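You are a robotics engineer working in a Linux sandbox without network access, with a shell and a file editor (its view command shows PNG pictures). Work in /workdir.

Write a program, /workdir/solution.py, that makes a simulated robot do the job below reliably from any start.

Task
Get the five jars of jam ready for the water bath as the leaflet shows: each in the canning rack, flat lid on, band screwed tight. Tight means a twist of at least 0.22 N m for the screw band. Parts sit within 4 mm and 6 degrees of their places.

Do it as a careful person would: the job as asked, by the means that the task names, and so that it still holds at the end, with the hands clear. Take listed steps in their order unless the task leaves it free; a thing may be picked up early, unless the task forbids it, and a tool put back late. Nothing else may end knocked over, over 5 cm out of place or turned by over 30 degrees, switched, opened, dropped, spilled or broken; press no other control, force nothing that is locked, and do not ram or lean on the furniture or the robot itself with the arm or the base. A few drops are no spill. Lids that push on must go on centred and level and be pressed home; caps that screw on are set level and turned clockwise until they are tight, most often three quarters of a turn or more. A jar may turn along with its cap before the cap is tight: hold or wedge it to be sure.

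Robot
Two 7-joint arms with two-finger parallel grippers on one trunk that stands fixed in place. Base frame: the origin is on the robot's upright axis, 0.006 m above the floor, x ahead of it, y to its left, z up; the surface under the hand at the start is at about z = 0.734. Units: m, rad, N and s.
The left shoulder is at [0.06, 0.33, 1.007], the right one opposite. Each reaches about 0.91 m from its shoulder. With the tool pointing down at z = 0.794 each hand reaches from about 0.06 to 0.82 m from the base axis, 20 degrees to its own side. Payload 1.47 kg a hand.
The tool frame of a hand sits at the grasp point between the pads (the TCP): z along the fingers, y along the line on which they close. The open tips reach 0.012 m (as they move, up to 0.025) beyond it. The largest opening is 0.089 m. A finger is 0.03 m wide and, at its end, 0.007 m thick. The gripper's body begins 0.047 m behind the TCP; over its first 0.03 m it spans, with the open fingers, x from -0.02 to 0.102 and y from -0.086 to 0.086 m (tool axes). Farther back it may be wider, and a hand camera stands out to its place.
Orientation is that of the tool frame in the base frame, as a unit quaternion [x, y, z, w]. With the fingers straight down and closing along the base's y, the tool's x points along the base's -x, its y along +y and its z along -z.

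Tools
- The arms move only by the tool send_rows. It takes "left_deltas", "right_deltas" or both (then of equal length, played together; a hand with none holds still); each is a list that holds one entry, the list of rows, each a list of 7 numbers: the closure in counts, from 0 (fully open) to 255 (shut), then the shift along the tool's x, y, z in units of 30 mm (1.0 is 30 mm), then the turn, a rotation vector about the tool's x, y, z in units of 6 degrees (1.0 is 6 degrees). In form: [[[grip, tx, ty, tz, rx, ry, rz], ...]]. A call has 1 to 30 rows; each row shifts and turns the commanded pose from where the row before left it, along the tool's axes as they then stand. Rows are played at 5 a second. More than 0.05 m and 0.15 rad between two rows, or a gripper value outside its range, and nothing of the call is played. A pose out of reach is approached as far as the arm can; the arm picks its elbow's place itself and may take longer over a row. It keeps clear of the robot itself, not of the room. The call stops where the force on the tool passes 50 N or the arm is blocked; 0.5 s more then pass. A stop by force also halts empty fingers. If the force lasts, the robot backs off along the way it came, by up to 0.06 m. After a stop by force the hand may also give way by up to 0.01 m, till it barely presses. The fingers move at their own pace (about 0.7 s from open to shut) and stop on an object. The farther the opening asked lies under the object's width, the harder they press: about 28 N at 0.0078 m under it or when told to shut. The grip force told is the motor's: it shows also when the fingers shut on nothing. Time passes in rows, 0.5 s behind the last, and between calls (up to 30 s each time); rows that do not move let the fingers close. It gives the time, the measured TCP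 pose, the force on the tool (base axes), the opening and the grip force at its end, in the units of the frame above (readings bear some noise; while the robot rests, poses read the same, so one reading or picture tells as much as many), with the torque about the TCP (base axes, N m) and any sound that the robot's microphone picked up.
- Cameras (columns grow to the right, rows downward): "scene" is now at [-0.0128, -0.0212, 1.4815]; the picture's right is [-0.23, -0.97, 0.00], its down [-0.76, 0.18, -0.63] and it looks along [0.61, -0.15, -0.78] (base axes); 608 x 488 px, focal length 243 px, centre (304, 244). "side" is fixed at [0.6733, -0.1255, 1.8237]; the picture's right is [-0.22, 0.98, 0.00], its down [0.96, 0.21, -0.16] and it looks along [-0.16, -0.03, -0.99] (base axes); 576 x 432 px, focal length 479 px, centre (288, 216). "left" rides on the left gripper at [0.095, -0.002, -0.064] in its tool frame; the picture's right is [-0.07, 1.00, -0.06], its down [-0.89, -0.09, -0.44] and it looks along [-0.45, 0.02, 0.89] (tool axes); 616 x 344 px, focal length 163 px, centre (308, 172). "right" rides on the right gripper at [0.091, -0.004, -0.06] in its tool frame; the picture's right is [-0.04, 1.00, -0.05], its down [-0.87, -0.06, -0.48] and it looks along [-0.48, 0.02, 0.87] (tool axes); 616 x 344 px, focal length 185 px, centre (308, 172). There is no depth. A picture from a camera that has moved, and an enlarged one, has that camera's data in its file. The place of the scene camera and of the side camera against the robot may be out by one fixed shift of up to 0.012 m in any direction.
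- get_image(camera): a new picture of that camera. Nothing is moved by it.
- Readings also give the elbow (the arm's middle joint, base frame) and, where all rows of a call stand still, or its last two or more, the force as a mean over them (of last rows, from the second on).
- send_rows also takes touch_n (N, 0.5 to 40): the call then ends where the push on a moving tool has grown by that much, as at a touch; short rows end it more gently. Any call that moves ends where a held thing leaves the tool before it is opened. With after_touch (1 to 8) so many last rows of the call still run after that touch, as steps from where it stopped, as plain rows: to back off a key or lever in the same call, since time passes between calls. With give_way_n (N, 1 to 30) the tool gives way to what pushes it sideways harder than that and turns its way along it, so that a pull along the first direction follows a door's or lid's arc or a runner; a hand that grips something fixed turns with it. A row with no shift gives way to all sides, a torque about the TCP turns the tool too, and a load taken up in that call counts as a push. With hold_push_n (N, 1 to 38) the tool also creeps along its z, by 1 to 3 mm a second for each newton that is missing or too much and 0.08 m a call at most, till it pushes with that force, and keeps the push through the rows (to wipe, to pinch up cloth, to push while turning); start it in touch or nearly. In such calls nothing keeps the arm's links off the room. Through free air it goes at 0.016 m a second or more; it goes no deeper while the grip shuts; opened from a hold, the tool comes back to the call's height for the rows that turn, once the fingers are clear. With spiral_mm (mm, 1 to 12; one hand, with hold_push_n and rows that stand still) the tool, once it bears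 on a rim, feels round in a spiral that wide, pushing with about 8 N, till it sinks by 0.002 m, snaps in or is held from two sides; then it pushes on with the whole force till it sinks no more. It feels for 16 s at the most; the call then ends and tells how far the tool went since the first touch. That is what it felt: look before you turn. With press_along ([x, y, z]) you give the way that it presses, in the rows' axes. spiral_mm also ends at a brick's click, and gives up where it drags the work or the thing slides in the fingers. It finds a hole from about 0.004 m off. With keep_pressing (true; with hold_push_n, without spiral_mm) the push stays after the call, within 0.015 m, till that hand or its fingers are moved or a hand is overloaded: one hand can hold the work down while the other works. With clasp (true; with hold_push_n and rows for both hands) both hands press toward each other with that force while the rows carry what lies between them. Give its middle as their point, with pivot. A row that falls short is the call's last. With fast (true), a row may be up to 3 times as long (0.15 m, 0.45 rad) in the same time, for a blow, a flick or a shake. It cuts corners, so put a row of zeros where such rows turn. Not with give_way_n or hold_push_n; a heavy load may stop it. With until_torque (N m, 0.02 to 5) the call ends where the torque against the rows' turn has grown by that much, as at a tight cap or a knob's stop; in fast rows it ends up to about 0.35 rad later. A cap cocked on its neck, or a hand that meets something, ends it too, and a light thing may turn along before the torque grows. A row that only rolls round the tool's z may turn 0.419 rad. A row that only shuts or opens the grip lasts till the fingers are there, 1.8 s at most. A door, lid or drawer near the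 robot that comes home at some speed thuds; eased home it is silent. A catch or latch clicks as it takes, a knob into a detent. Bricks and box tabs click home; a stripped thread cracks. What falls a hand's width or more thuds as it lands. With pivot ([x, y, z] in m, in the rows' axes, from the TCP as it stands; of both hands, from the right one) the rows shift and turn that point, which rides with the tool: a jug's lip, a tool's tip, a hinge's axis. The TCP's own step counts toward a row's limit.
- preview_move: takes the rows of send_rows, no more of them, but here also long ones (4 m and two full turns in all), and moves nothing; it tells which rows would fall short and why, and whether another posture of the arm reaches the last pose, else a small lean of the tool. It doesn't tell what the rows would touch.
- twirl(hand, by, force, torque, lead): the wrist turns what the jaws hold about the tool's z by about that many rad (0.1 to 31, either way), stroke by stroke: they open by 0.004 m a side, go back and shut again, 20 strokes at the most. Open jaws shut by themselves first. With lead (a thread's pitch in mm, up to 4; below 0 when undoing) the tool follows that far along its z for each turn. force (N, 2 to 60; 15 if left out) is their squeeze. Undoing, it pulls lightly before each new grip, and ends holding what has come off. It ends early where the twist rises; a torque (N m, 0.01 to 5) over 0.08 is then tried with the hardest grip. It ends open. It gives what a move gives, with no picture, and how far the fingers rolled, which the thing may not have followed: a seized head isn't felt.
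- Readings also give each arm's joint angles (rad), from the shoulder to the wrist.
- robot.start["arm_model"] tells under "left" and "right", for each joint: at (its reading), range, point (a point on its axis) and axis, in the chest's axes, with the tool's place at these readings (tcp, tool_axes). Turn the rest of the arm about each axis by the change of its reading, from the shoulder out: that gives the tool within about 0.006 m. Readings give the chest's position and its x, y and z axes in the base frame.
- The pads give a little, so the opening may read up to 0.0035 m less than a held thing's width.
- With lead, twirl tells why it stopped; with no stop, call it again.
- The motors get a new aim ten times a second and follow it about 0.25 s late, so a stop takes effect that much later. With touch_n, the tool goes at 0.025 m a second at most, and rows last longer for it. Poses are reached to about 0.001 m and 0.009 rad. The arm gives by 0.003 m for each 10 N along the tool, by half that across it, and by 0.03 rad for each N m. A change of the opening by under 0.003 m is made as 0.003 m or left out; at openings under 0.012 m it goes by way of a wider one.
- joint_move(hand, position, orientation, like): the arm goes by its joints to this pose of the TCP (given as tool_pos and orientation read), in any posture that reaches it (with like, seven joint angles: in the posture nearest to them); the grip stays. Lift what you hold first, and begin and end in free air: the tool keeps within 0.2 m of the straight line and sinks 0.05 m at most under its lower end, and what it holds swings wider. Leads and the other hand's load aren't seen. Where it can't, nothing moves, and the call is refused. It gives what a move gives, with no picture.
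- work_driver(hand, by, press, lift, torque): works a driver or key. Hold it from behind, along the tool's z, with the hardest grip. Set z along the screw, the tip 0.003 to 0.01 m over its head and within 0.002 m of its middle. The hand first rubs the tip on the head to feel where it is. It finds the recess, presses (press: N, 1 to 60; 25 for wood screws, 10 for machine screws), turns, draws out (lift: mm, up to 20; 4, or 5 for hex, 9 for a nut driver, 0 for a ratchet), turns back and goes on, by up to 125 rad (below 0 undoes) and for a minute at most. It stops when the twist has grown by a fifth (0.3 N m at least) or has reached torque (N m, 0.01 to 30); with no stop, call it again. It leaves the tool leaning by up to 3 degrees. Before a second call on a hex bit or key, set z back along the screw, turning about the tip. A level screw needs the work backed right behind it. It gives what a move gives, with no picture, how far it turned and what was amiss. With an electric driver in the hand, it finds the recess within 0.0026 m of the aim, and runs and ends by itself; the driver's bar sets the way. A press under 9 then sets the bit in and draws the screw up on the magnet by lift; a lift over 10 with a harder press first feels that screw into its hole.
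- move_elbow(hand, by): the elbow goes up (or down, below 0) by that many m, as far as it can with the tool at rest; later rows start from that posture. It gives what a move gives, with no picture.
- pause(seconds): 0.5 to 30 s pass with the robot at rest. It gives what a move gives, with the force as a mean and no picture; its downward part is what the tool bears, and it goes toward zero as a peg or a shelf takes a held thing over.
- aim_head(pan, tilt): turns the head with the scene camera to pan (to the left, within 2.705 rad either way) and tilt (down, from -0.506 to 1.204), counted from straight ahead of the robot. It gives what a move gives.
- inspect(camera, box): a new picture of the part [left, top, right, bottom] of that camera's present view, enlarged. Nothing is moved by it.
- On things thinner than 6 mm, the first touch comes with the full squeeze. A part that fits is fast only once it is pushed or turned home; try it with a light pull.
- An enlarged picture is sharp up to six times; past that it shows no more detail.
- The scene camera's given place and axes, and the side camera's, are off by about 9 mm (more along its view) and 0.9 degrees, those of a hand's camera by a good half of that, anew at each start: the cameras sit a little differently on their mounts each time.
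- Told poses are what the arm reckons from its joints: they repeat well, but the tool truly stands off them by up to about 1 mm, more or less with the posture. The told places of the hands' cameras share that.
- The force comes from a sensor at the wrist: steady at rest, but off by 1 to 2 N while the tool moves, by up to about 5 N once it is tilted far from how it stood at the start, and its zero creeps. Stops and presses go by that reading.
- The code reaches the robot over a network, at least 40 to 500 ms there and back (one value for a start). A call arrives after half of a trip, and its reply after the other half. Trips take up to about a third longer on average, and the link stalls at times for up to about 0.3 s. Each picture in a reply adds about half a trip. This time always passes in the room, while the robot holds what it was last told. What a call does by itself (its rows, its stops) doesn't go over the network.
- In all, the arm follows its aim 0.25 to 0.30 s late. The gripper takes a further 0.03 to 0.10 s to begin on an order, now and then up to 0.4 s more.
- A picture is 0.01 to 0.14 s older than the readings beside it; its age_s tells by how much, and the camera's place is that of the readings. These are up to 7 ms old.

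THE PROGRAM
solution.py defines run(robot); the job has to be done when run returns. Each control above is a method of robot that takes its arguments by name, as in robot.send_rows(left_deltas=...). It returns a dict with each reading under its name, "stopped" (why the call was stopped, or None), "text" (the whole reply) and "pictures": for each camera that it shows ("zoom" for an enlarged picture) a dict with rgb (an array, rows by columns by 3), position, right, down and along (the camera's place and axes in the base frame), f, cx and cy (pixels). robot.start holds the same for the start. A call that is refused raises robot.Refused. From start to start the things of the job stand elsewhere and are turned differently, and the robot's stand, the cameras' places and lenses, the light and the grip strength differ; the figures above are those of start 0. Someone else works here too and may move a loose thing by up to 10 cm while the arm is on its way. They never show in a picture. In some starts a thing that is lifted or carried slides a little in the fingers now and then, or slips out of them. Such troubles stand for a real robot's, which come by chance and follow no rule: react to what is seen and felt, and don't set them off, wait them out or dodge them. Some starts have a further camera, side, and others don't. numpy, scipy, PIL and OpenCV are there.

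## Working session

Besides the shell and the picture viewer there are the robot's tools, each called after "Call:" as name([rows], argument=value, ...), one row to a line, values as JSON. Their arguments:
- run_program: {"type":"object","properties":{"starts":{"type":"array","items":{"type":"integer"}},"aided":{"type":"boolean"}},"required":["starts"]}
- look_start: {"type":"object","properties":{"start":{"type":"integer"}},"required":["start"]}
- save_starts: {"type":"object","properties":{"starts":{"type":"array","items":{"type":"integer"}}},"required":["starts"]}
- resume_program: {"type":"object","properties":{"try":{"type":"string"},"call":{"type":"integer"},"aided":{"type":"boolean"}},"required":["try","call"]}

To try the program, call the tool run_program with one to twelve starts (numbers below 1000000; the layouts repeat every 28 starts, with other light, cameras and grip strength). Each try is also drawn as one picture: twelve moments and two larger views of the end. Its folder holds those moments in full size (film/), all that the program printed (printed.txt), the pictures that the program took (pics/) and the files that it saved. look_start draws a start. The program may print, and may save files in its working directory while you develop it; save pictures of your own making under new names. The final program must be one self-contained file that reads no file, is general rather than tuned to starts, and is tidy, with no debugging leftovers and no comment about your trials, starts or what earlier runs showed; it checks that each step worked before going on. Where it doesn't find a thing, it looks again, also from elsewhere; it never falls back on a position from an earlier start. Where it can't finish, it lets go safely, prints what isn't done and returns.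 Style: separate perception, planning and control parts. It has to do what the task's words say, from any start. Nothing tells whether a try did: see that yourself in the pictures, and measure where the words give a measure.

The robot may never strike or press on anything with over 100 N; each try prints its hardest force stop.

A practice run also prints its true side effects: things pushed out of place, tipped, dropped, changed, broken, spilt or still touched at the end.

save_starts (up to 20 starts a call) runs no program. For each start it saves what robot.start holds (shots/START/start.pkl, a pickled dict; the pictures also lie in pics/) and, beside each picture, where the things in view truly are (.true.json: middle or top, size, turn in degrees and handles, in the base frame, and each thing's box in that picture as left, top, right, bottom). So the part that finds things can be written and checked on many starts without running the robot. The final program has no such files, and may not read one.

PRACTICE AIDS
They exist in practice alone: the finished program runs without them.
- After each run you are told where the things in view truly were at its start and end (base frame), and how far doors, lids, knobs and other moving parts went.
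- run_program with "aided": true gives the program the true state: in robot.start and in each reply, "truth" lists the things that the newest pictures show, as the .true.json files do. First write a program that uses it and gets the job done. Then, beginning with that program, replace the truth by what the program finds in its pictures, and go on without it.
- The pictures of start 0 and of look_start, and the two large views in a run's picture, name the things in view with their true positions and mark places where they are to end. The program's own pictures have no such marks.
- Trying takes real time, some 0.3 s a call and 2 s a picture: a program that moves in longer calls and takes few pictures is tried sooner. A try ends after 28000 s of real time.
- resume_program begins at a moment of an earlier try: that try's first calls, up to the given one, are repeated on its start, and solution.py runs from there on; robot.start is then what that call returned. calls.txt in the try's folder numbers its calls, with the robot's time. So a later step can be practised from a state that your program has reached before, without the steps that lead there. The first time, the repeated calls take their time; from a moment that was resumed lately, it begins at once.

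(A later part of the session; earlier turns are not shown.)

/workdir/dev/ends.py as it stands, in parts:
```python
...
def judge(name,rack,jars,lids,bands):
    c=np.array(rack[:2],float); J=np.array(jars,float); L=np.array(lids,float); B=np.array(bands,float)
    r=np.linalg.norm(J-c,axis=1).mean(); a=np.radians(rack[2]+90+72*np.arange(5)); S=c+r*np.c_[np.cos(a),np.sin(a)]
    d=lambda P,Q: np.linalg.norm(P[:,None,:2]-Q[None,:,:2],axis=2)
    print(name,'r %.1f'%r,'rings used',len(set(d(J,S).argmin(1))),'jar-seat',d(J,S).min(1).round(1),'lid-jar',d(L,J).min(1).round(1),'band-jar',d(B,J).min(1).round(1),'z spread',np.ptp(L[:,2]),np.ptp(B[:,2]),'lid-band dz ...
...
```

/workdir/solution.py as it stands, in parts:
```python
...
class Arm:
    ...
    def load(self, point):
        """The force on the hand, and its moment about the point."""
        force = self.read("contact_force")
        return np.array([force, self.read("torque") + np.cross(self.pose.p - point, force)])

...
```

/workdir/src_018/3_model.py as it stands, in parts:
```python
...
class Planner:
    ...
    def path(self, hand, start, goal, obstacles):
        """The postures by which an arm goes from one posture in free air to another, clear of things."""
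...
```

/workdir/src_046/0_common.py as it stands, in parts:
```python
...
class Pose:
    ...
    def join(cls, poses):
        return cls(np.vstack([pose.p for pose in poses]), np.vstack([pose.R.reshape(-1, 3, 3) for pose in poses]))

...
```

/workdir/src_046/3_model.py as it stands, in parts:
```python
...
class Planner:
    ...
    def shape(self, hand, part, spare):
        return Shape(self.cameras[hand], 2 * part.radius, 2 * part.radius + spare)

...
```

Call:
run_program(starts=[204,205,206,207,208,209])

```text
start 204: the program ran to its end; ended at 3261 s after 1979 calls; force stops 0; side effects: none; picture: runs/047_start204/film.png
truly, at the start (base frame, m): canning rack middle [0.46, 0.067, 0.763], turned -91.0 degrees; canning jar middle [0.372, 0.485, 0.778], turned 76.0 degrees; flat lid middle [0.519, -0.115, 0.758], turned 120.0 degrees; canning jar middle [0.69, 0.375, 0.77], turned 109.0 degrees; flat lid middle [0.536, -0.207, 0.758], turned 94.0 degrees; canning jar middle [0.437, 0.412, 0.778], turned 155.0 degrees; flat lid middle [0.429, -0.124, 0.758], turned 97.0 degrees; canning jar middle [0.42, 0.338, 0.778], turned -126.0 degrees; flat lid middle [0.439, -0.219, 0.758], turned -90.0 degrees; canning jar middle [0.284, 0.067, 0.77], turned 55.0 degrees; flat lid middle [0.337, -0.139, 0.758], turned -64.0 degrees; screw band middle [0.295, 0.179, 0.743], turned -178.0 degrees; screw band middle [0.306, 0.448, 0.752], turned -108.0 degrees; screw band middle [0.517, 0.518, 0.752], turned 141.0 degrees; screw band middle [0.574, -0.271, 0.752], turned -82.0 degrees; screw band middle [0.536, -0.408, 0.743], turned -23.0 degrees
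truly, at the end (base frame, m): canning rack middle [0.469, 0.059, 0.763], turned -93.0 degrees; canning jar middle [0.406, 0.019, 0.777], turned -73.0 degrees; flat lid middle [0.496, 0.127, 0.81], turned 100.0 degrees; canning jar middle [0.496, 0.127, 0.777], turned 43.0 degrees; flat lid middle [0.543, 0.056, 0.81], turned 103.0 degrees; canning jar middle [0.487, -0.012, 0.777], turned 6.0 degrees; flat lid middle [0.408, 0.106, 0.81], turned 141.0 degrees; canning jar middle [0.409, 0.106, 0.777], turned -130.0 degrees; flat lid middle [0.406, 0.02, 0.81], turned -141.0 degrees; canning jar middle [0.543, 0.056, 0.777], turned 16.0 degrees; flat lid middle [0.488, -0.012, 0.81], turned -161.0 degrees; screw band middle [0.543, 0.056, 0.806], turned -171.0 degrees; screw band middle [0.409, 0.106, 0.806], turned -18.0 degrees; screw band middle [0.496, 0.127, 0.806], turned -98.0 degrees; screw band middle [0.487, -0.012, 0.806], turned 41.0 degrees; screw band middle [0.406, 0.019, 0.806], turned -58.0 degrees
Ring 1 is ready; its band bore 0.32, 0.43, 0.43, 0.41 N m.
Ring 2 is ready; its band bore 0.34, 0.41, 0.44, 0.39 N m.
Ring 3 is ready; its band bore 0.38, 0.33, 0.34, 0.43 N m.
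Ring 4 is ready; its band bore 0.39, 0.39, 0.44, 0.41 N m.
Ring 5 is ready; its band bore 0.43, 0.24, 0.39, 0.47, 0.46 N m.

start 205: the program ran to its end; ended at 3079 s after 1992 calls; force stops 0; side effects: none; picture: runs/047_start205/film.png
truly, at the start (base frame, m): canning rack middle [0.488, 0.021, 0.761], turned -76.0 degrees; canning jar middle [0.327, 0.286, 0.775], turned -132.0 degrees; flat lid middle [0.569, -0.197, 0.757], turned 84.0 degrees; canning jar middle [0.309, 0.083, 0.767], turned 31.0 degrees; flat lid middle [0.578, -0.274, 0.757], turned 95.0 degrees; canning jar middle [0.438, 0.29, 0.775], turned 18.0 degrees; flat lid middle [0.474, -0.197, 0.757], turned -86.0 degrees; canning jar middle [0.319, 0.169, 0.772], turned -97.0 degrees; flat lid middle [0.476, -0.279, 0.757], turned 91.0 degrees; canning jar middle [0.547, 0.297, 0.775], turned 112.0 degrees; flat lid middle [0.376, -0.212, 0.757], turned -73.0 degrees; screw band middle [0.464, 0.22, 0.75], turned 38.0 degrees; screw band middle [0.409, 0.475, 0.742], turned -83.0 degrees; screw band middle [0.518, 0.408, 0.75], turned -63.0 degrees; screw band middle [0.664, -0.325, 0.742], turned 85.0 degrees; screw band middle [0.607, -0.527, 0.742], turned -174.0 degrees
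truly, at the end (base frame, m): canning rack middle [0.494, 0.021, 0.761], turned -81.0 degrees; canning jar middle [0.443, -0.028, 0.774], turned 176.0 degrees; flat lid middle [0.431, 0.054, 0.805], turned 95.0 degrees; canning jar middle [0.506, 0.09, 0.774], turned 152.0 degrees; flat lid middle [0.562, 0.031, 0.805], turned 54.0 degrees; canning jar middle [0.526, -0.042, 0.774], turned -61.0 degrees; flat lid middle [0.527, -0.042, 0.805], turned -126.0 degrees; canning jar middle [0.563, 0.03, 0.774], turned 152.0 degrees; flat lid middle [0.444, -0.028, 0.805], turned 100.0 degrees; canning jar middle [0.431, 0.054, 0.774], turned 64.0 degrees; flat lid middle [0.505, 0.089, 0.805], turned 87.0 degrees; screw band middle [0.431, 0.054, 0.801], turned 124.0 degrees; screw band middle [0.563, 0.03, 0.801], turned -89.0 degrees; screw band middle [0.506, 0.09, 0.801], turned 62.0 degrees; screw band middle [0.526, -0.042, 0.801], turned 77.0 degrees; screw band middle [0.443, -0.028, 0.801], turned 115.0 degrees
Ring 1 is ready; its band bore 0.23, 0.28, 0.34, 0.32, 0.26 N m.
Ring 2 is ready; its band bore 0.33, 0.29, 0.38, 0.27 N m.
Ring 3 is ready; its band bore 0.35, 0.35, 0.34, 0.47 N m.
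Ring 4 is ready; its band bore 0.28, 0.37, 0.37, 0.32 N m.
Ring 5 is ready; its band bore 0.34, 0.42, 0.33, 0.42 N m.

start 206: the program ran to its end; ended at 3412 s after 2177 calls; force stops 0; side effects: none; picture: runs/047_start206/film.png
truly, at the start (base frame, m): canning rack middle [0.619, -0.079, 0.761], turned -99.0 degrees; canning jar middle [0.804, 0.26, 0.767], turned 131.0 degrees; flat lid middle [0.694, -0.298, 0.755], turned -94.0 degrees; canning jar middle [0.425, 0.102, 0.775], turned -167.0 degrees; flat lid middle [0.694, -0.378, 0.755], turned 103.0 degrees; canning jar middle [0.531, 0.218, 0.775], turned -97.0 degrees; flat lid middle [0.597, -0.299, 0.755], turned -65.0 degrees; canning jar middle [0.618, 0.118, 0.775], turned -8.0 degrees; flat lid middle [0.603, -0.383, 0.755], turned -74.0 degrees; canning jar middle [0.439, -0.003, 0.767], turned 119.0 degrees; flat lid middle [0.508, -0.3, 0.755], turned -93.0 degrees; screw band middle [0.504, 0.369, 0.742], turned -140.0 degrees; screw band middle [0.439, 0.335, 0.748], turned 123.0 degrees; screw band middle [0.401, 0.198, 0.747], turned -152.0 degrees; screw band middle [0.572, -0.5, 0.75], turned 13.0 degrees; screw band middle [0.461, -0.146, 0.742], turned -54.0 degrees
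truly, at the end (base frame, m): canning rack middle [0.627, -0.066, 0.761], turned -98.0 degrees; canning jar middle [0.657, -0.004, 0.774], turned -113.0 degrees; flat lid middle [0.695, -0.077, 0.805], turned -30.0 degrees; canning jar middle [0.696, -0.077, 0.774], turned -152.0 degrees; flat lid middle [0.658, -0.004, 0.805], turned -81.0 degrees; canning jar middle [0.575, -0.018, 0.774], turned -12.0 degrees; flat lid middle [0.639, -0.136, 0.805], turned 19.0 degrees; canning jar middle [0.565, -0.098, 0.774], turned 0.0 degrees; flat lid middle [0.564, -0.099, 0.805], turned -14.0 degrees; canning jar middle [0.638, -0.136, 0.774], turned 173.0 degrees; flat lid middle [0.575, -0.018, 0.805], turned 41.0 degrees; screw band middle [0.657, -0.004, 0.801], turned -113.0 degrees; screw band middle [0.565, -0.098, 0.801], turned -80.0 degrees; screw band middle [0.575, -0.018, 0.801], turned 30.0 degrees; screw band middle [0.696, -0.077, 0.801], turned 111.0 degrees; screw band middle [0.638, -0.136, 0.801], turned 31.0 degrees
Ring 1 is ready; its band bore 0.23, 0.33, 0.26, 0.33, 0.37 N m.
Ring 2 is ready; its band bore 0.38, 0.39, 0.32, 0.37 N m.
Ring 3 is ready; its band bore 0.26, 0.36, 0.34, 0.36 N m.
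Ring 4 is ready; its band bore 0.23, 0.32, 0.35, 0.38, 0.23, 0.34 N m.
Ring 5 is ready; its band bore 0.32, 0.27, 0.29, 0.38 N m.

start 207: the program ran to its end; ended at 3056 s after 2013 calls; force stops 1, the hardest at 69 N; side effects: none; picture: runs/047_start207/film.png
truly, at the start (base frame, m): canning rack middle [0.624, 0.038, 0.775], turned -94.0 degrees; canning jar middle [0.728, 0.339, 0.785], turned -132.0 degrees; flat lid middle [0.692, -0.175, 0.769], turned -71.0 degrees; canning jar middle [0.457, 0.023, 0.781], turned -63.0 degrees; flat lid middle [0.702, -0.257, 0.769], turned -82.0 degrees; canning jar middle [0.575, 0.343, 0.789], turned -62.0 degrees; flat lid middle [0.604, -0.181, 0.769], turned -74.0 degrees; canning jar middle [0.496, 0.197, 0.785], turned -96.0 degrees; flat lid middle [0.612, -0.27, 0.769], turned 96.0 degrees; canning jar middle [0.412, 0.142, 0.781], turned -54.0 degrees; flat lid middle [0.518, -0.179, 0.769], turned -126.0 degrees; screw band middle [0.617, 0.211, 0.758], turned -145.0 degrees; screw band middle [0.424, 0.313, 0.759], turned -31.0 degrees; screw band middle [0.648, 0.482, 0.762], turned -100.0 degrees; screw band middle [0.629, -0.414, 0.759], turned -72.0 degrees; screw band middle [0.486, -0.275, 0.763], turned -174.0 degrees
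truly, at the end (base frame, m): canning rack middle [0.63, 0.029, 0.775], turned -98.0 degrees; canning jar middle [0.705, 0.018, 0.788], turned 75.0 degrees; flat lid middle [0.644, -0.044, 0.822], turned -109.0 degrees; canning jar middle [0.644, -0.045, 0.788], turned -130.0 degrees; flat lid middle [0.705, 0.019, 0.822], turned 134.0 degrees; canning jar middle [0.576, 0.081, 0.788], turned -78.0 degrees; flat lid middle [0.562, -0.006, 0.822], turned -13.0 degrees; canning jar middle [0.563, -0.006, 0.788], turned -64.0 degrees; flat lid middle [0.576, 0.081, 0.822], turned 149.0 degrees; canning jar middle [0.663, 0.098, 0.788], turned -38.0 degrees; flat lid middle [0.662, 0.098, 0.822], turned -90.0 degrees; screw band middle [0.705, 0.018, 0.818], turned 75.0 degrees; screw band middle [0.663, 0.098, 0.818], turned 10.0 degrees; screw band middle [0.576, 0.081, 0.818], turned 61.0 degrees; screw band middle [0.644, -0.045, 0.818], turned -88.0 degrees; screw band middle [0.563, -0.006, 0.818], turned -123.0 degrees
Trouble: stopped in row 1 (left hand): the force on the tool passed its limit at 69 N (the readings are from after the stop); the commanded pose is now the measured one
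Ring 1 is ready; its band bore 0.29, 0.33, 0.39, 0.36 N m.
Ring 2 is ready; its band bore 0.33, 0.36, 0.41, 0.42 N m.
Ring 3 is ready; its band bore 0.38, 0.39, 0.43, 0.45 N m.
Ring 4 is ready; its band bore 0.40, 0.42, 0.46, 0.35 N m.
Ring 5 is ready; its band bore 0.31, 0.40, 0.44, 0.42 N m.

start 208: the program ran to its end; ended at 3541 s after 2086 calls; force stops 0; side effects: none; picture: runs/047_start208/film.png
truly, at the start (base frame, m): canning rack middle [0.508, -0.208, 0.76], turned -82.0 degrees; canning jar middle [0.524, 0.015, 0.774], turned 85.0 degrees; flat lid middle [0.549, -0.407, 0.754], turned -93.0 degrees; canning jar middle [0.427, 0.047, 0.774], turned 107.0 degrees; flat lid middle [0.559, -0.49, 0.754], turned 92.0 degrees; canning jar middle [0.516, 0.143, 0.774], turned 50.0 degrees; flat lid middle [0.458, -0.408, 0.754], turned -81.0 degrees; canning jar middle [0.591, 0.212, 0.774], turned -82.0 degrees; flat lid middle [0.46, -0.499, 0.754], turned 103.0 degrees; canning jar middle [0.379, -0.117, 0.765], turned -41.0 degrees; flat lid middle [0.367, -0.414, 0.754], turned -100.0 degrees; screw band middle [0.352, 0.144, 0.74], turned -25.0 degrees; screw band middle [0.493, 0.26, 0.749], turned 33.0 degrees; screw band middle [0.624, -0.029, 0.746], turned -175.0 degrees; screw band middle [0.565, -0.575, 0.748], turned 56.0 degrees; screw band middle [0.364, -0.611, 0.748], turned -8.0 degrees
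truly, at the end (base frame, m): canning rack middle [0.52, -0.193, 0.76], turned -84.0 degrees; canning jar middle [0.549, -0.259, 0.772], turned 136.0 degrees; flat lid middle [0.591, -0.186, 0.804], turned -26.0 degrees; canning jar middle [0.466, -0.241, 0.772], turned 153.0 degrees; flat lid middle [0.533, -0.124, 0.804], turned -89.0 degrees; canning jar middle [0.533, -0.124, 0.772], turned 167.0 degrees; flat lid middle [0.549, -0.259, 0.804], turned 9.0 degrees; canning jar middle [0.459, -0.158, 0.772], turned -25.0 degrees; flat lid middle [0.459, -0.159, 0.804], turned -119.0 degrees; canning jar middle [0.591, -0.187, 0.772], turned -13.0 degrees; flat lid middle [0.466, -0.241, 0.804], turned 4.0 degrees; screw band middle [0.591, -0.187, 0.8], turned -119.0 degrees; screw band middle [0.459, -0.158, 0.8], turned 133.0 degrees; screw band middle [0.533, -0.124, 0.8], turned -100.0 degrees; screw band middle [0.549, -0.259, 0.8], turned -110.0 degrees; screw band middle [0.466, -0.241, 0.8], turned -166.0 degrees
Ring 1 is ready; its band bore 0.15, 0.35, 0.28, 0.38, 0.28 N m.
Ring 2 is ready; its band bore 0.34, 0.39, 0.42, 0.37 N m.
Ring 3 is ready; its band bore 0.35, 0.46, 0.34, 0.40 N m.
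Ring 4 is ready; its band bore 0.33, 0.37, 0.37, 0.45 N m.
Ring 5 is ready; its band bore 0.39, 0.35, 0.34, 0.19, 0.34 N m.

start 209: the program ran to its end; ended at 3152 s after 2087 calls; force stops 0; side effects: none; picture: runs/047_start209/film.png
truly, at the start (base frame, m): canning rack middle [0.596, -0.177, 0.765], turned -109.0 degrees; canning jar middle [0.705, 0.14, 0.779], turned -120.0 degrees; flat lid middle [0.64, -0.409, 0.761], turned 72.0 degrees; canning jar middle [0.704, 0.205, 0.779], turned 72.0 degrees; flat lid middle [0.627, -0.492, 0.761], turned 74.0 degrees; canning jar middle [0.616, 0.127, 0.779], turned 151.0 degrees; flat lid middle [0.536, -0.398, 0.761], turned 89.0 degrees; canning jar middle [0.688, 0.057, 0.779], turned 129.0 degrees; flat lid middle [0.528, -0.481, 0.761], turned -102.0 degrees; canning jar middle [0.43, -0.173, 0.771], turned 86.0 degrees; flat lid middle [0.435, -0.385, 0.761], turned -72.0 degrees; screw band middle [0.606, 0.224, 0.755], turned 64.0 degrees; screw band middle [0.491, 0.3, 0.747], turned 68.0 degrees; screw band middle [0.441, 0.0, 0.747], turned -58.0 degrees; screw band middle [0.408, -0.254, 0.747], turned 140.0 degrees; screw band middle [0.405, -0.467, 0.755], turned 100.0 degrees
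truly, at the end (base frame, m): canning rack middle [0.595, -0.157, 0.765], turned -110.0 degrees; canning jar middle [0.528, -0.177, 0.777], turned 147.0 degrees; flat lid middle [0.593, -0.225, 0.807], turned 148.0 degrees; canning jar middle [0.557, -0.101, 0.777], turned 110.0 degrees; flat lid middle [0.556, -0.101, 0.807], turned -178.0 degrees; canning jar middle [0.593, -0.225, 0.777], turned 179.0 degrees; flat lid middle [0.657, -0.182, 0.807], turned 166.0 degrees; canning jar middle [0.637, -0.106, 0.777], turned 151.0 degrees; flat lid middle [0.636, -0.106, 0.807], turned -22.0 degrees; canning jar middle [0.657, -0.182, 0.777], turned 124.0 degrees; flat lid middle [0.528, -0.177, 0.807], turned -138.0 degrees; screw band middle [0.528, -0.177, 0.803], turned -115.0 degrees; screw band middle [0.557, -0.101, 0.803], turned -154.0 degrees; screw band middle [0.657, -0.182, 0.803], turned 32.0 degrees; screw band middle [0.637, -0.106, 0.803], turned -118.0 degrees; screw band middle [0.593, -0.225, 0.803], turned -58.0 degrees
Trouble: the jar isn't where it should be
Ring 1 is ready; its band bore 0.41, 0.37, 0.33, 0.36 N m.
Ring 2 is ready; its band bore 0.42, 0.40, 0.40, 0.37 N m.
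Ring 3 is ready; its band bore 0.30, 0.39, 0.28, 0.42 N m.
Ring 4 is ready; its band bore 0.32, 0.22, 0.35, 0.34, 0.39 N m.
Ring 5 is ready; its band bore 0.30, 0.32, 0.35, 0.44 N m.
```

```bash
cd /workdir && cat >> dev/ends.py <<'E'
judge(204,(469,59,-93),[(406,19),(496,127),(487,-12),(409,106),(543,56)],[(496,127,810),(543,56,810),(408,106,810),(406,20,810),(488,-12,810)],[(543,56,806),(409,106,806),(496,127,806),(487,-12,806),(406,19,806)])
judge(205,(494,21,-81),[(443,-28),(506,90),(526,-42),(563,30),(431,54)],[(431,54,805),(562,31,805),(527,-42,805),(444,-28,805),(505,89,805)],[(431,54,801),(563,30,801),(506,90,801),(526,-42,801),(443,-28,801)])
judge(206,(627,-66,-98),[(657,-4),(696,-77),(575,-18),(565,-98),(638,-136)],[(695,-77,805),(658,-4,805),(639,-136,805),(564,-99,805),(575,-18,805)],[(657,-4,801),(565,-98,801),(575,-18,801),(696,-77,801),(638,-136,801)])
judge(207,(630,29,-98),[(705,18),(644,-45),(576,81),(563,-6),(663,98)],[(644,-44,822),(705,19,822),(562,-6,822),(576,81,822),(662,98,822)],[(705,18,818),(663,98,818),(576,81,818),(644,-45,818),(563,-6,818)])
judge(208,(520,-193,-84),[(549,-259),(466,-241),(533,-124),(459,-158),(591,-187)],[(591,-186,804),(533,-124,804),(549,-259,804),(459,-159,804),(466,-241,804)],[(591,-187,800),(459,-158,800),(533,-124,800),(549,-259,800),(466,-241,800)])
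judge(209,(595,-157,-110),[(528,-177),(557,-101),(593,-225),(637,-106),(657,-182)],[(593,-225,807),(556,-101,807),(657,-182,807),(636,-106,807),(528,-177,807)],[(528,-177,803),(557,-101,803),(657,-182,803),(637,-106,803),(593,-225,803)])
E
python dev/ends.py
cd runs/047_start207; grep -v -E "^[0-9]+ [0-9.]+ s (send_rows|inspect|joint_move|get_image)$" calls.txt | head; grep get_image calls.txt; ls film; python - <<'E'
import glob,json,os
ns=[]
for f in sorted(glob.glob('pics/*.json'),key=lambda f:int(os.path.basename(f).split('_')[0])):
    if 'true' in f: continue
    p=json.load(open(f))
    if p['position'][2]>1.3: ns.append(int(os.path.basename(f).split('_')[0]))
print(ns)
E
```

```text
200 r 68.4 rings used 5 jar-seat [0.7 1.7 0.2 1.4 1.2] lid-jar [1.  1.  1.  1.4 1. ] band-jar [0. 0. 0. 0. 0.] z spread 0.0 0.0 lid-band dz 4.0
201 r 77.9 rings used 5 jar-seat [0.8 0.6 1.3 1.6 0.3] lid-jar [1.  1.  1.4 1.  0. ] band-jar [0. 0. 0. 0. 0.] z spread 0.0 0.0 lid-band dz 4.0
202 r 77.2 rings used 5 jar-seat [2.4 0.8 1.6 1.1 0.4] lid-jar [1. 1. 1. 1. 1.] band-jar [0. 0. 0. 0. 0.] z spread 0.0 0.0 lid-band dz 4.0
203 r 76.0 rings used 5 jar-seat [1.8 1.9 0.8 0.8 0.3] lid-jar [0. 1. 0. 1. 0.] band-jar [0. 0. 0. 0. 0.] z spread 0.0 1.0 lid-band dz 4.4
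204 r 74.3 rings used 5 jar-seat [0.8 1.4 1.4 2.3 0.9] lid-jar [0. 0. 1. 1. 1.] band-jar [0. 0. 0. 0. 0.] z spread 0.0 0.0 lid-band dz 4.0
205 r 70.4 rings used 5 jar-seat [1.4 1.1 0.3 2.1 1.1] lid-jar [0.  1.4 1.  1.  1.4] band-jar [0. 0. 0. 0. 0.] z spread 0.0 0.0 lid-band dz 4.0
206 r 70.0 rings used 5 jar-seat [1.2 1.3 1.7 0.9 1.6] lid-jar [1.  1.  1.  1.4 0. ] band-jar [0. 0. 0. 0. 0.] z spread 0.0 0.0 lid-band dz 4.0
207 r 75.6 rings used 5 jar-seat [0.5 1.  0.7 0.6 1. ] lid-jar [1. 1. 1. 0. 1.] band-jar [0. 0. 0. 0. 0.] z spread 0.0 0.0 lid-band dz 4.0
208 r 71.2 rings used 5 jar-seat [0.9 1.1 1.9 0.9 1.5] lid-jar [1. 0. 0. 1. 0.] band-jar [0. 0. 0. 0. 0.] z spread 0.0 0.0 lid-band dz 4.0
209 r 67.7 rings used 5 jar-seat [2.3 0.2 0.5 2.4 2.5] lid-jar [0. 1. 0. 1. 0.] band-jar [0. 0. 0. 0. 0.] z spread 0.0 0.0 lid-band dz 4.0
6 7.2 s get_image
35 50.7 s get_image
184 270.5 s get_image
327 470.0 s get_image
00_0s.png
01_65s.png
02_142s.png
03_287s.png
04_552s.png
05_755s.png
06_1034s.png
07_1413s.png
08_1928s.png
09_2250s.png
10_2628s.png
11_3056s.png
[0, 0, 4, 5, 6, 7, 40, 41, 43, 44, 45, 46, 47, 48, 49, 50, 51, 215, 216, 217, 218, 367, 368, 369, 370, 628, 902, 1179, 1456, 1731, 1802, 2077]
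```

View /workdir/runs/047_start207/film.png

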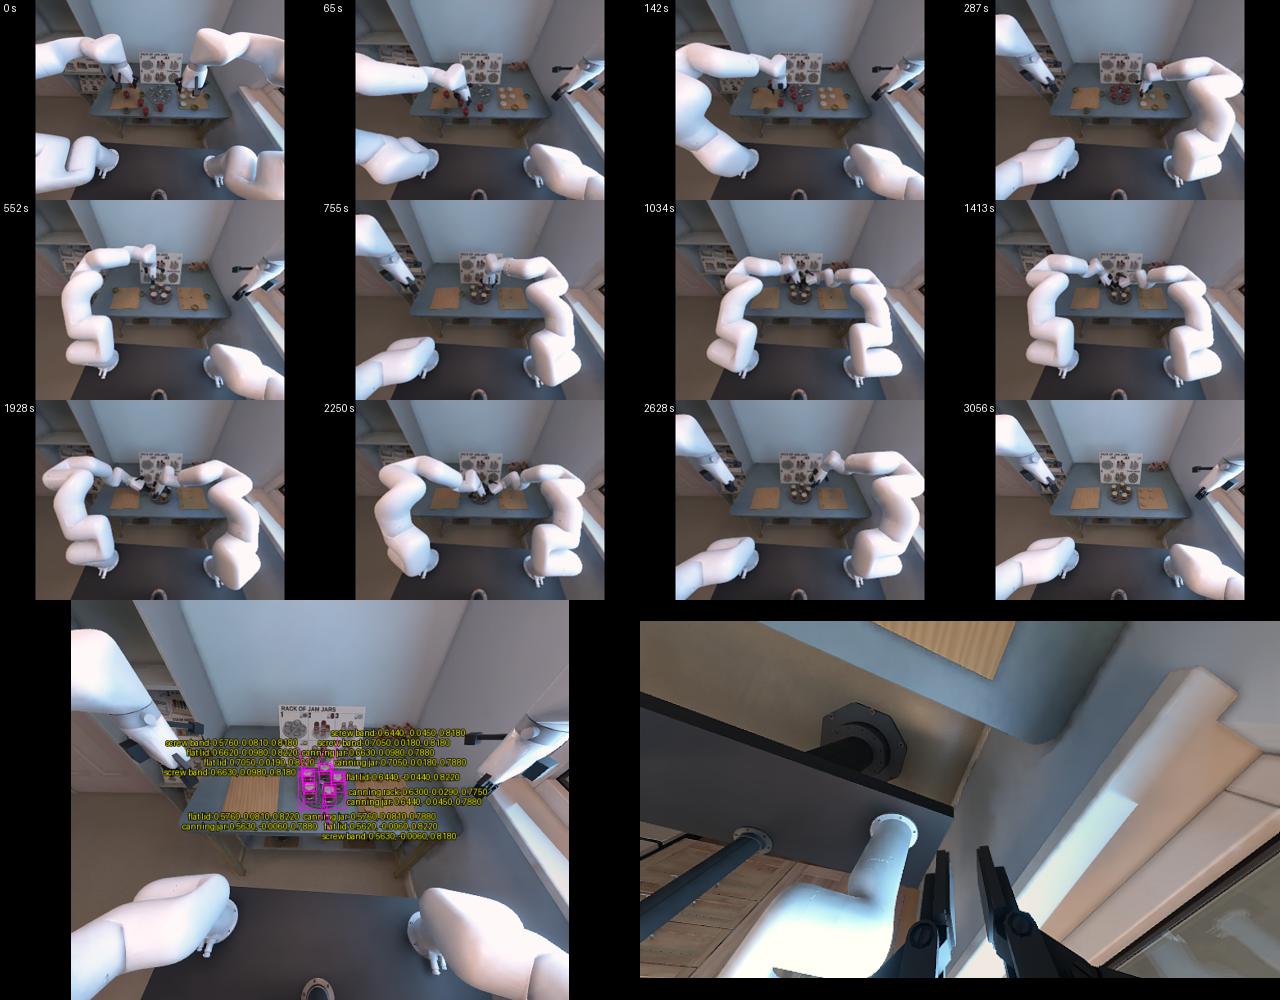

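```bash
cd /workdir && awk '$2>2600 && $2<2650' runs/047_start207/calls.txt | tr '\n' ';'; echo; for r in 046_start202 047_start209; do grep get_image runs/$r/calls.txt | tr '\n' ';'; echo; python - $r <<'E'
import glob,json,os,sys
o=[]
for f in sorted(glob.glob(f'/workdir/runs/{sys.argv[1]}/pics/*.json'),key=lambda f:int(os.path.basename(f).split('_')[0])):
    if 'true' in f: continue
    n=int(os.path.basename(f).split('_')[0])
    if 35<n<800: o.append(('S' if json.load(open(f))['position'][2]>1.3 else '')+str(n))
print(' '.join(o))
E
done
```

```text
1709 2600.9 s send_rows;1710 2602.3 s send_rows;1711 2603.3 s send_rows;1712 2605.1 s send_rows;1713 2606.5 s send_rows;1714 2607.9 s send_rows;1715 2609.3 s send_rows;1716 2611.2 s send_rows;1717 2612.6 s send_rows;1718 2613.7 s send_rows;1719 2615.5 s send_rows;1720 2617.1 s send_rows;1721 2618.3 s send_rows;1722 2620.2 s send_rows;1723 2621.7 s send_rows;1724 2623.5 s send_rows;1725 2625.8 s joint_move;1726 2627.7 s send_rows;1727 2630.9 s joint_move;1728 2631.0 s inspect;1729 2633.4 s send_rows;1730 2637.2 s joint_move;1731 2640.4 s send_rows;1732 2641.6 s send_rows;1733 2644.1 s joint_move;1734 2648.1 s send_rows;1735 2648.2 s inspect;1736 2649.4 s send_rows;
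5 10.4 s get_image;34 65.8 s get_image;177 334.0 s get_image;293 538.9 s get_image;356 645.5 s get_image;455 855.7 s get_image;
36 39 S42 S43 S44 S45 S46 S47 S48 S49 S50 S52 56 59 63 68 72 74 75 80 88 92 94 98 103 107 109 110 115 123 127 130 133 138 141 143 144 149 154 158 161 164 166 170 172 173 178 182 186 188 191 195 198 200 201 205 210 S212 S213 S214 S215 218 220 224 228 231 233 234 238 243 246 248 252 256 259 261 262 267 273 276 278 282 286 289 291 292 296 302 305 307 310 315 318 320 321 325 330 332 334 S336 S337 S338 S339 342 344 347 351 355 357 358 359 363 369 371 376 378 381 383 386 388 389 393 400 S402 S403 S404 S405 408 410 413 416 419 422 423 425 434 443 446 448 451 455 459 461 462 463 465 469 475 481 486 492 S506 S507 S508 S509 512 514 517 519 522 524 525 529 542 551 557 559 562 566 569 571 572 576 588 596 600 602 606 610 613 615 616 620 628 640 650 660 672 683 694 702 708 710 713 716 719 721 722 726 738 746 S748 754
5 7.0 s get_image;35 51.4 s get_image;55 72.6 s get_image;202 288.2 s get_image;339 482.6 s get_image;
37 S40 S41 S42 S43 S44 S45 S46 S47 S48 S49 S50 54 57 60 S64 S65 S66 S67 S68 S69 S70 S71 S72 S73 76 79 83 87 90 93 94 99 106 111 113 117 121 124 126 127 132 138 141 144 147 152 155 157 158 163 168 172 174 177 182 185 187 188 193 200 204 206 210 214 218 220 221 225 231 S233 S234 S235 S236 239 241 245 249 252 254 255 260 264 267 269 273 277 280 282 283 287 294 297 299 303 305 308 310 311 315 320 323 325 328 332 336 338 339 342 348 351 354 357 360 363 365 366 370 377 S379 S380 S381 S382 385 387 390 394 398 400 401 405 417 424 428 430 433 436 439 441 442 446 459 467 470 472 475 479 482 484 486 490 500 509 513 515 518 521 524 527 528 532 542 551 554 556 559 563 566 568 569 573 584 595 606 617 624 S627 634 708 775
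```

```bash
cd /workdir && python - <<'E'
import glob,cv2,numpy as np
def tile(r,n):
    im=cv2.imread(glob.glob(f'/workdir/runs/{r}/pics/{n:03d}_*.png')[0]); s=min(300/im.shape[1],260/im.shape[0]); im=cv2.resize(im,None,fx=s,fy=s,interpolation=cv2.INTER_AREA)
    o=np.zeros((260,300,3),np.uint8); o[:im.shape[0],:im.shape[1]]=im; cv2.putText(o,f'{r[-3:]} #{n}',(3,14),0,.5,(0,255,255)); return o
rows=[('046_start202',[386,388,389,393,400]),('046_start202',[461,463,465,469,475]),('046_start202',[481,486,492,506,512]),('047_start209',[44,54,57,60,66]),('046_start202',[330,332,334,336,344])]
cv2.imwrite('/workdir/pics/troubles.png',np.vstack([np.hstack([tile(r,n) for n in ns]) for r,ns in rows]))
E
```

```text
(no output)
```

View /workdir/pics/troubles.png

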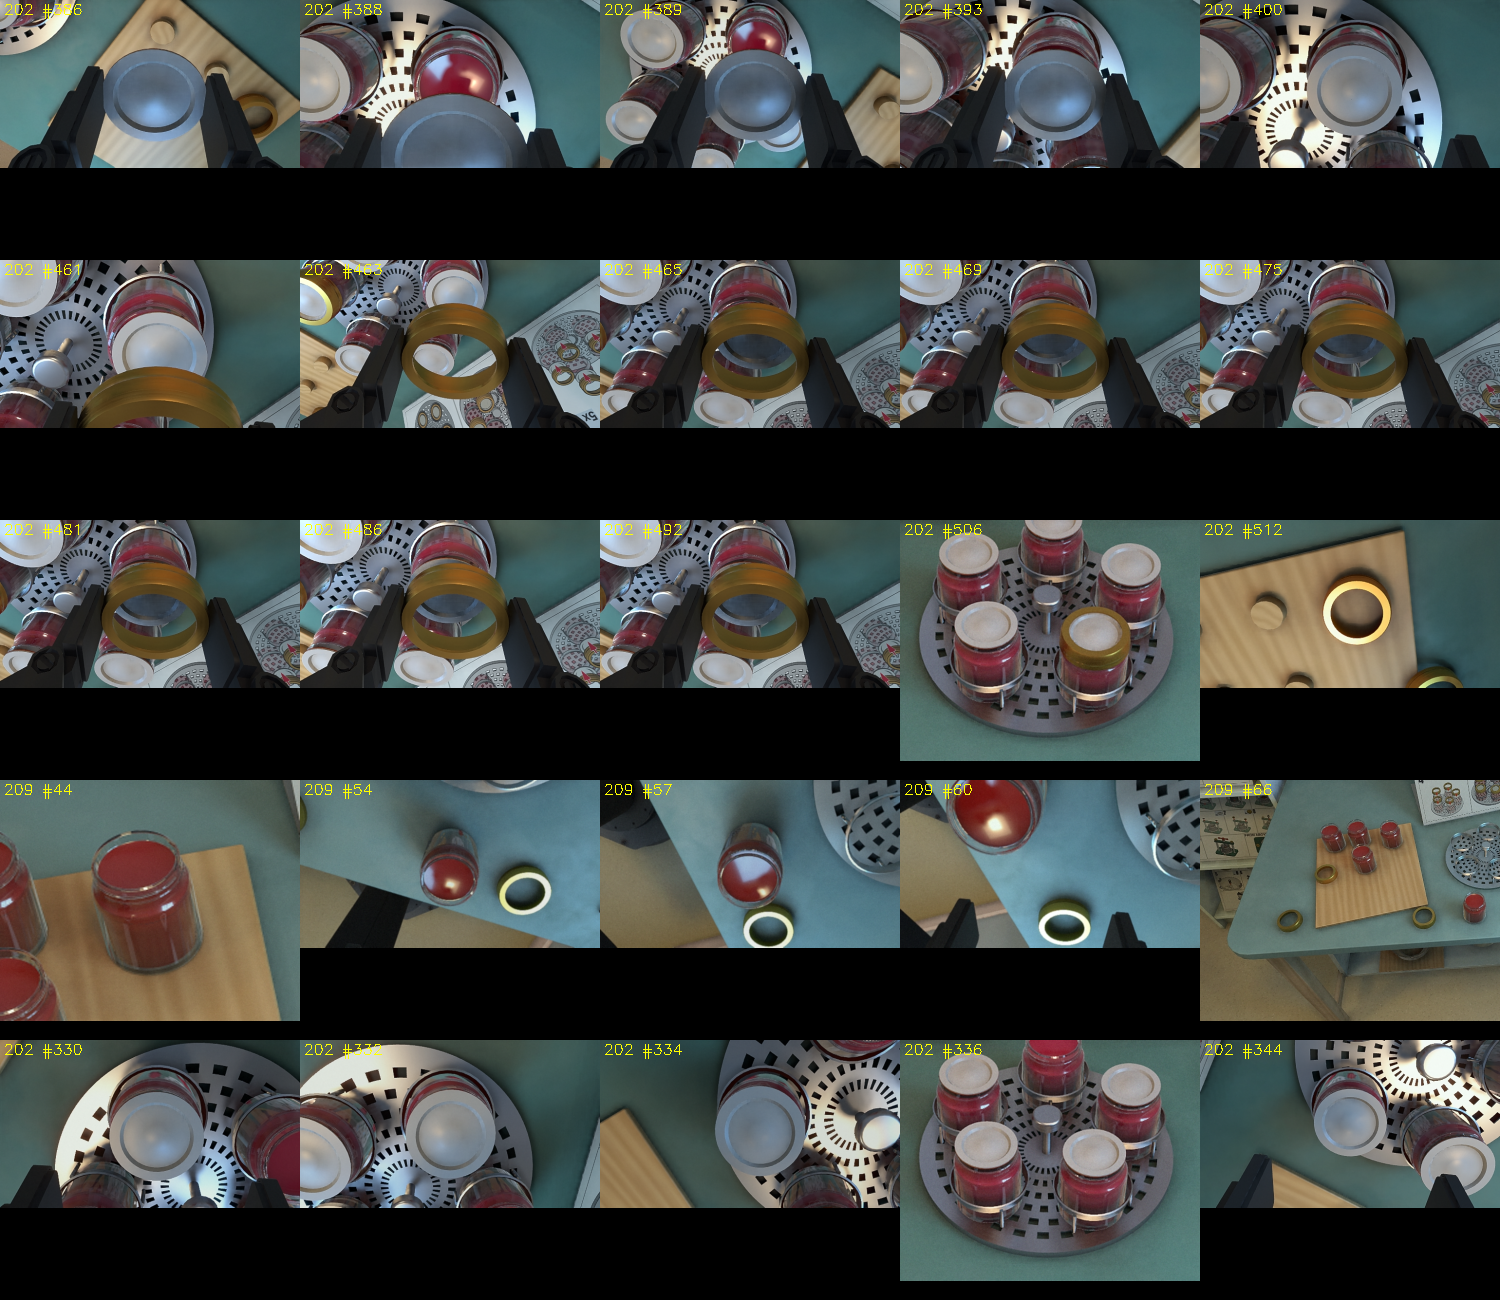

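```bash
cd /workdir && cmp solution.py runs/047_start209/solution.py && cmp solution.py runs/046_start200/solution.py && echo "solution.py is the tested file"; grep -c -E "harness|pickle|truth|open\(" solution.py
```

```text
solution.py is the tested file
0
```

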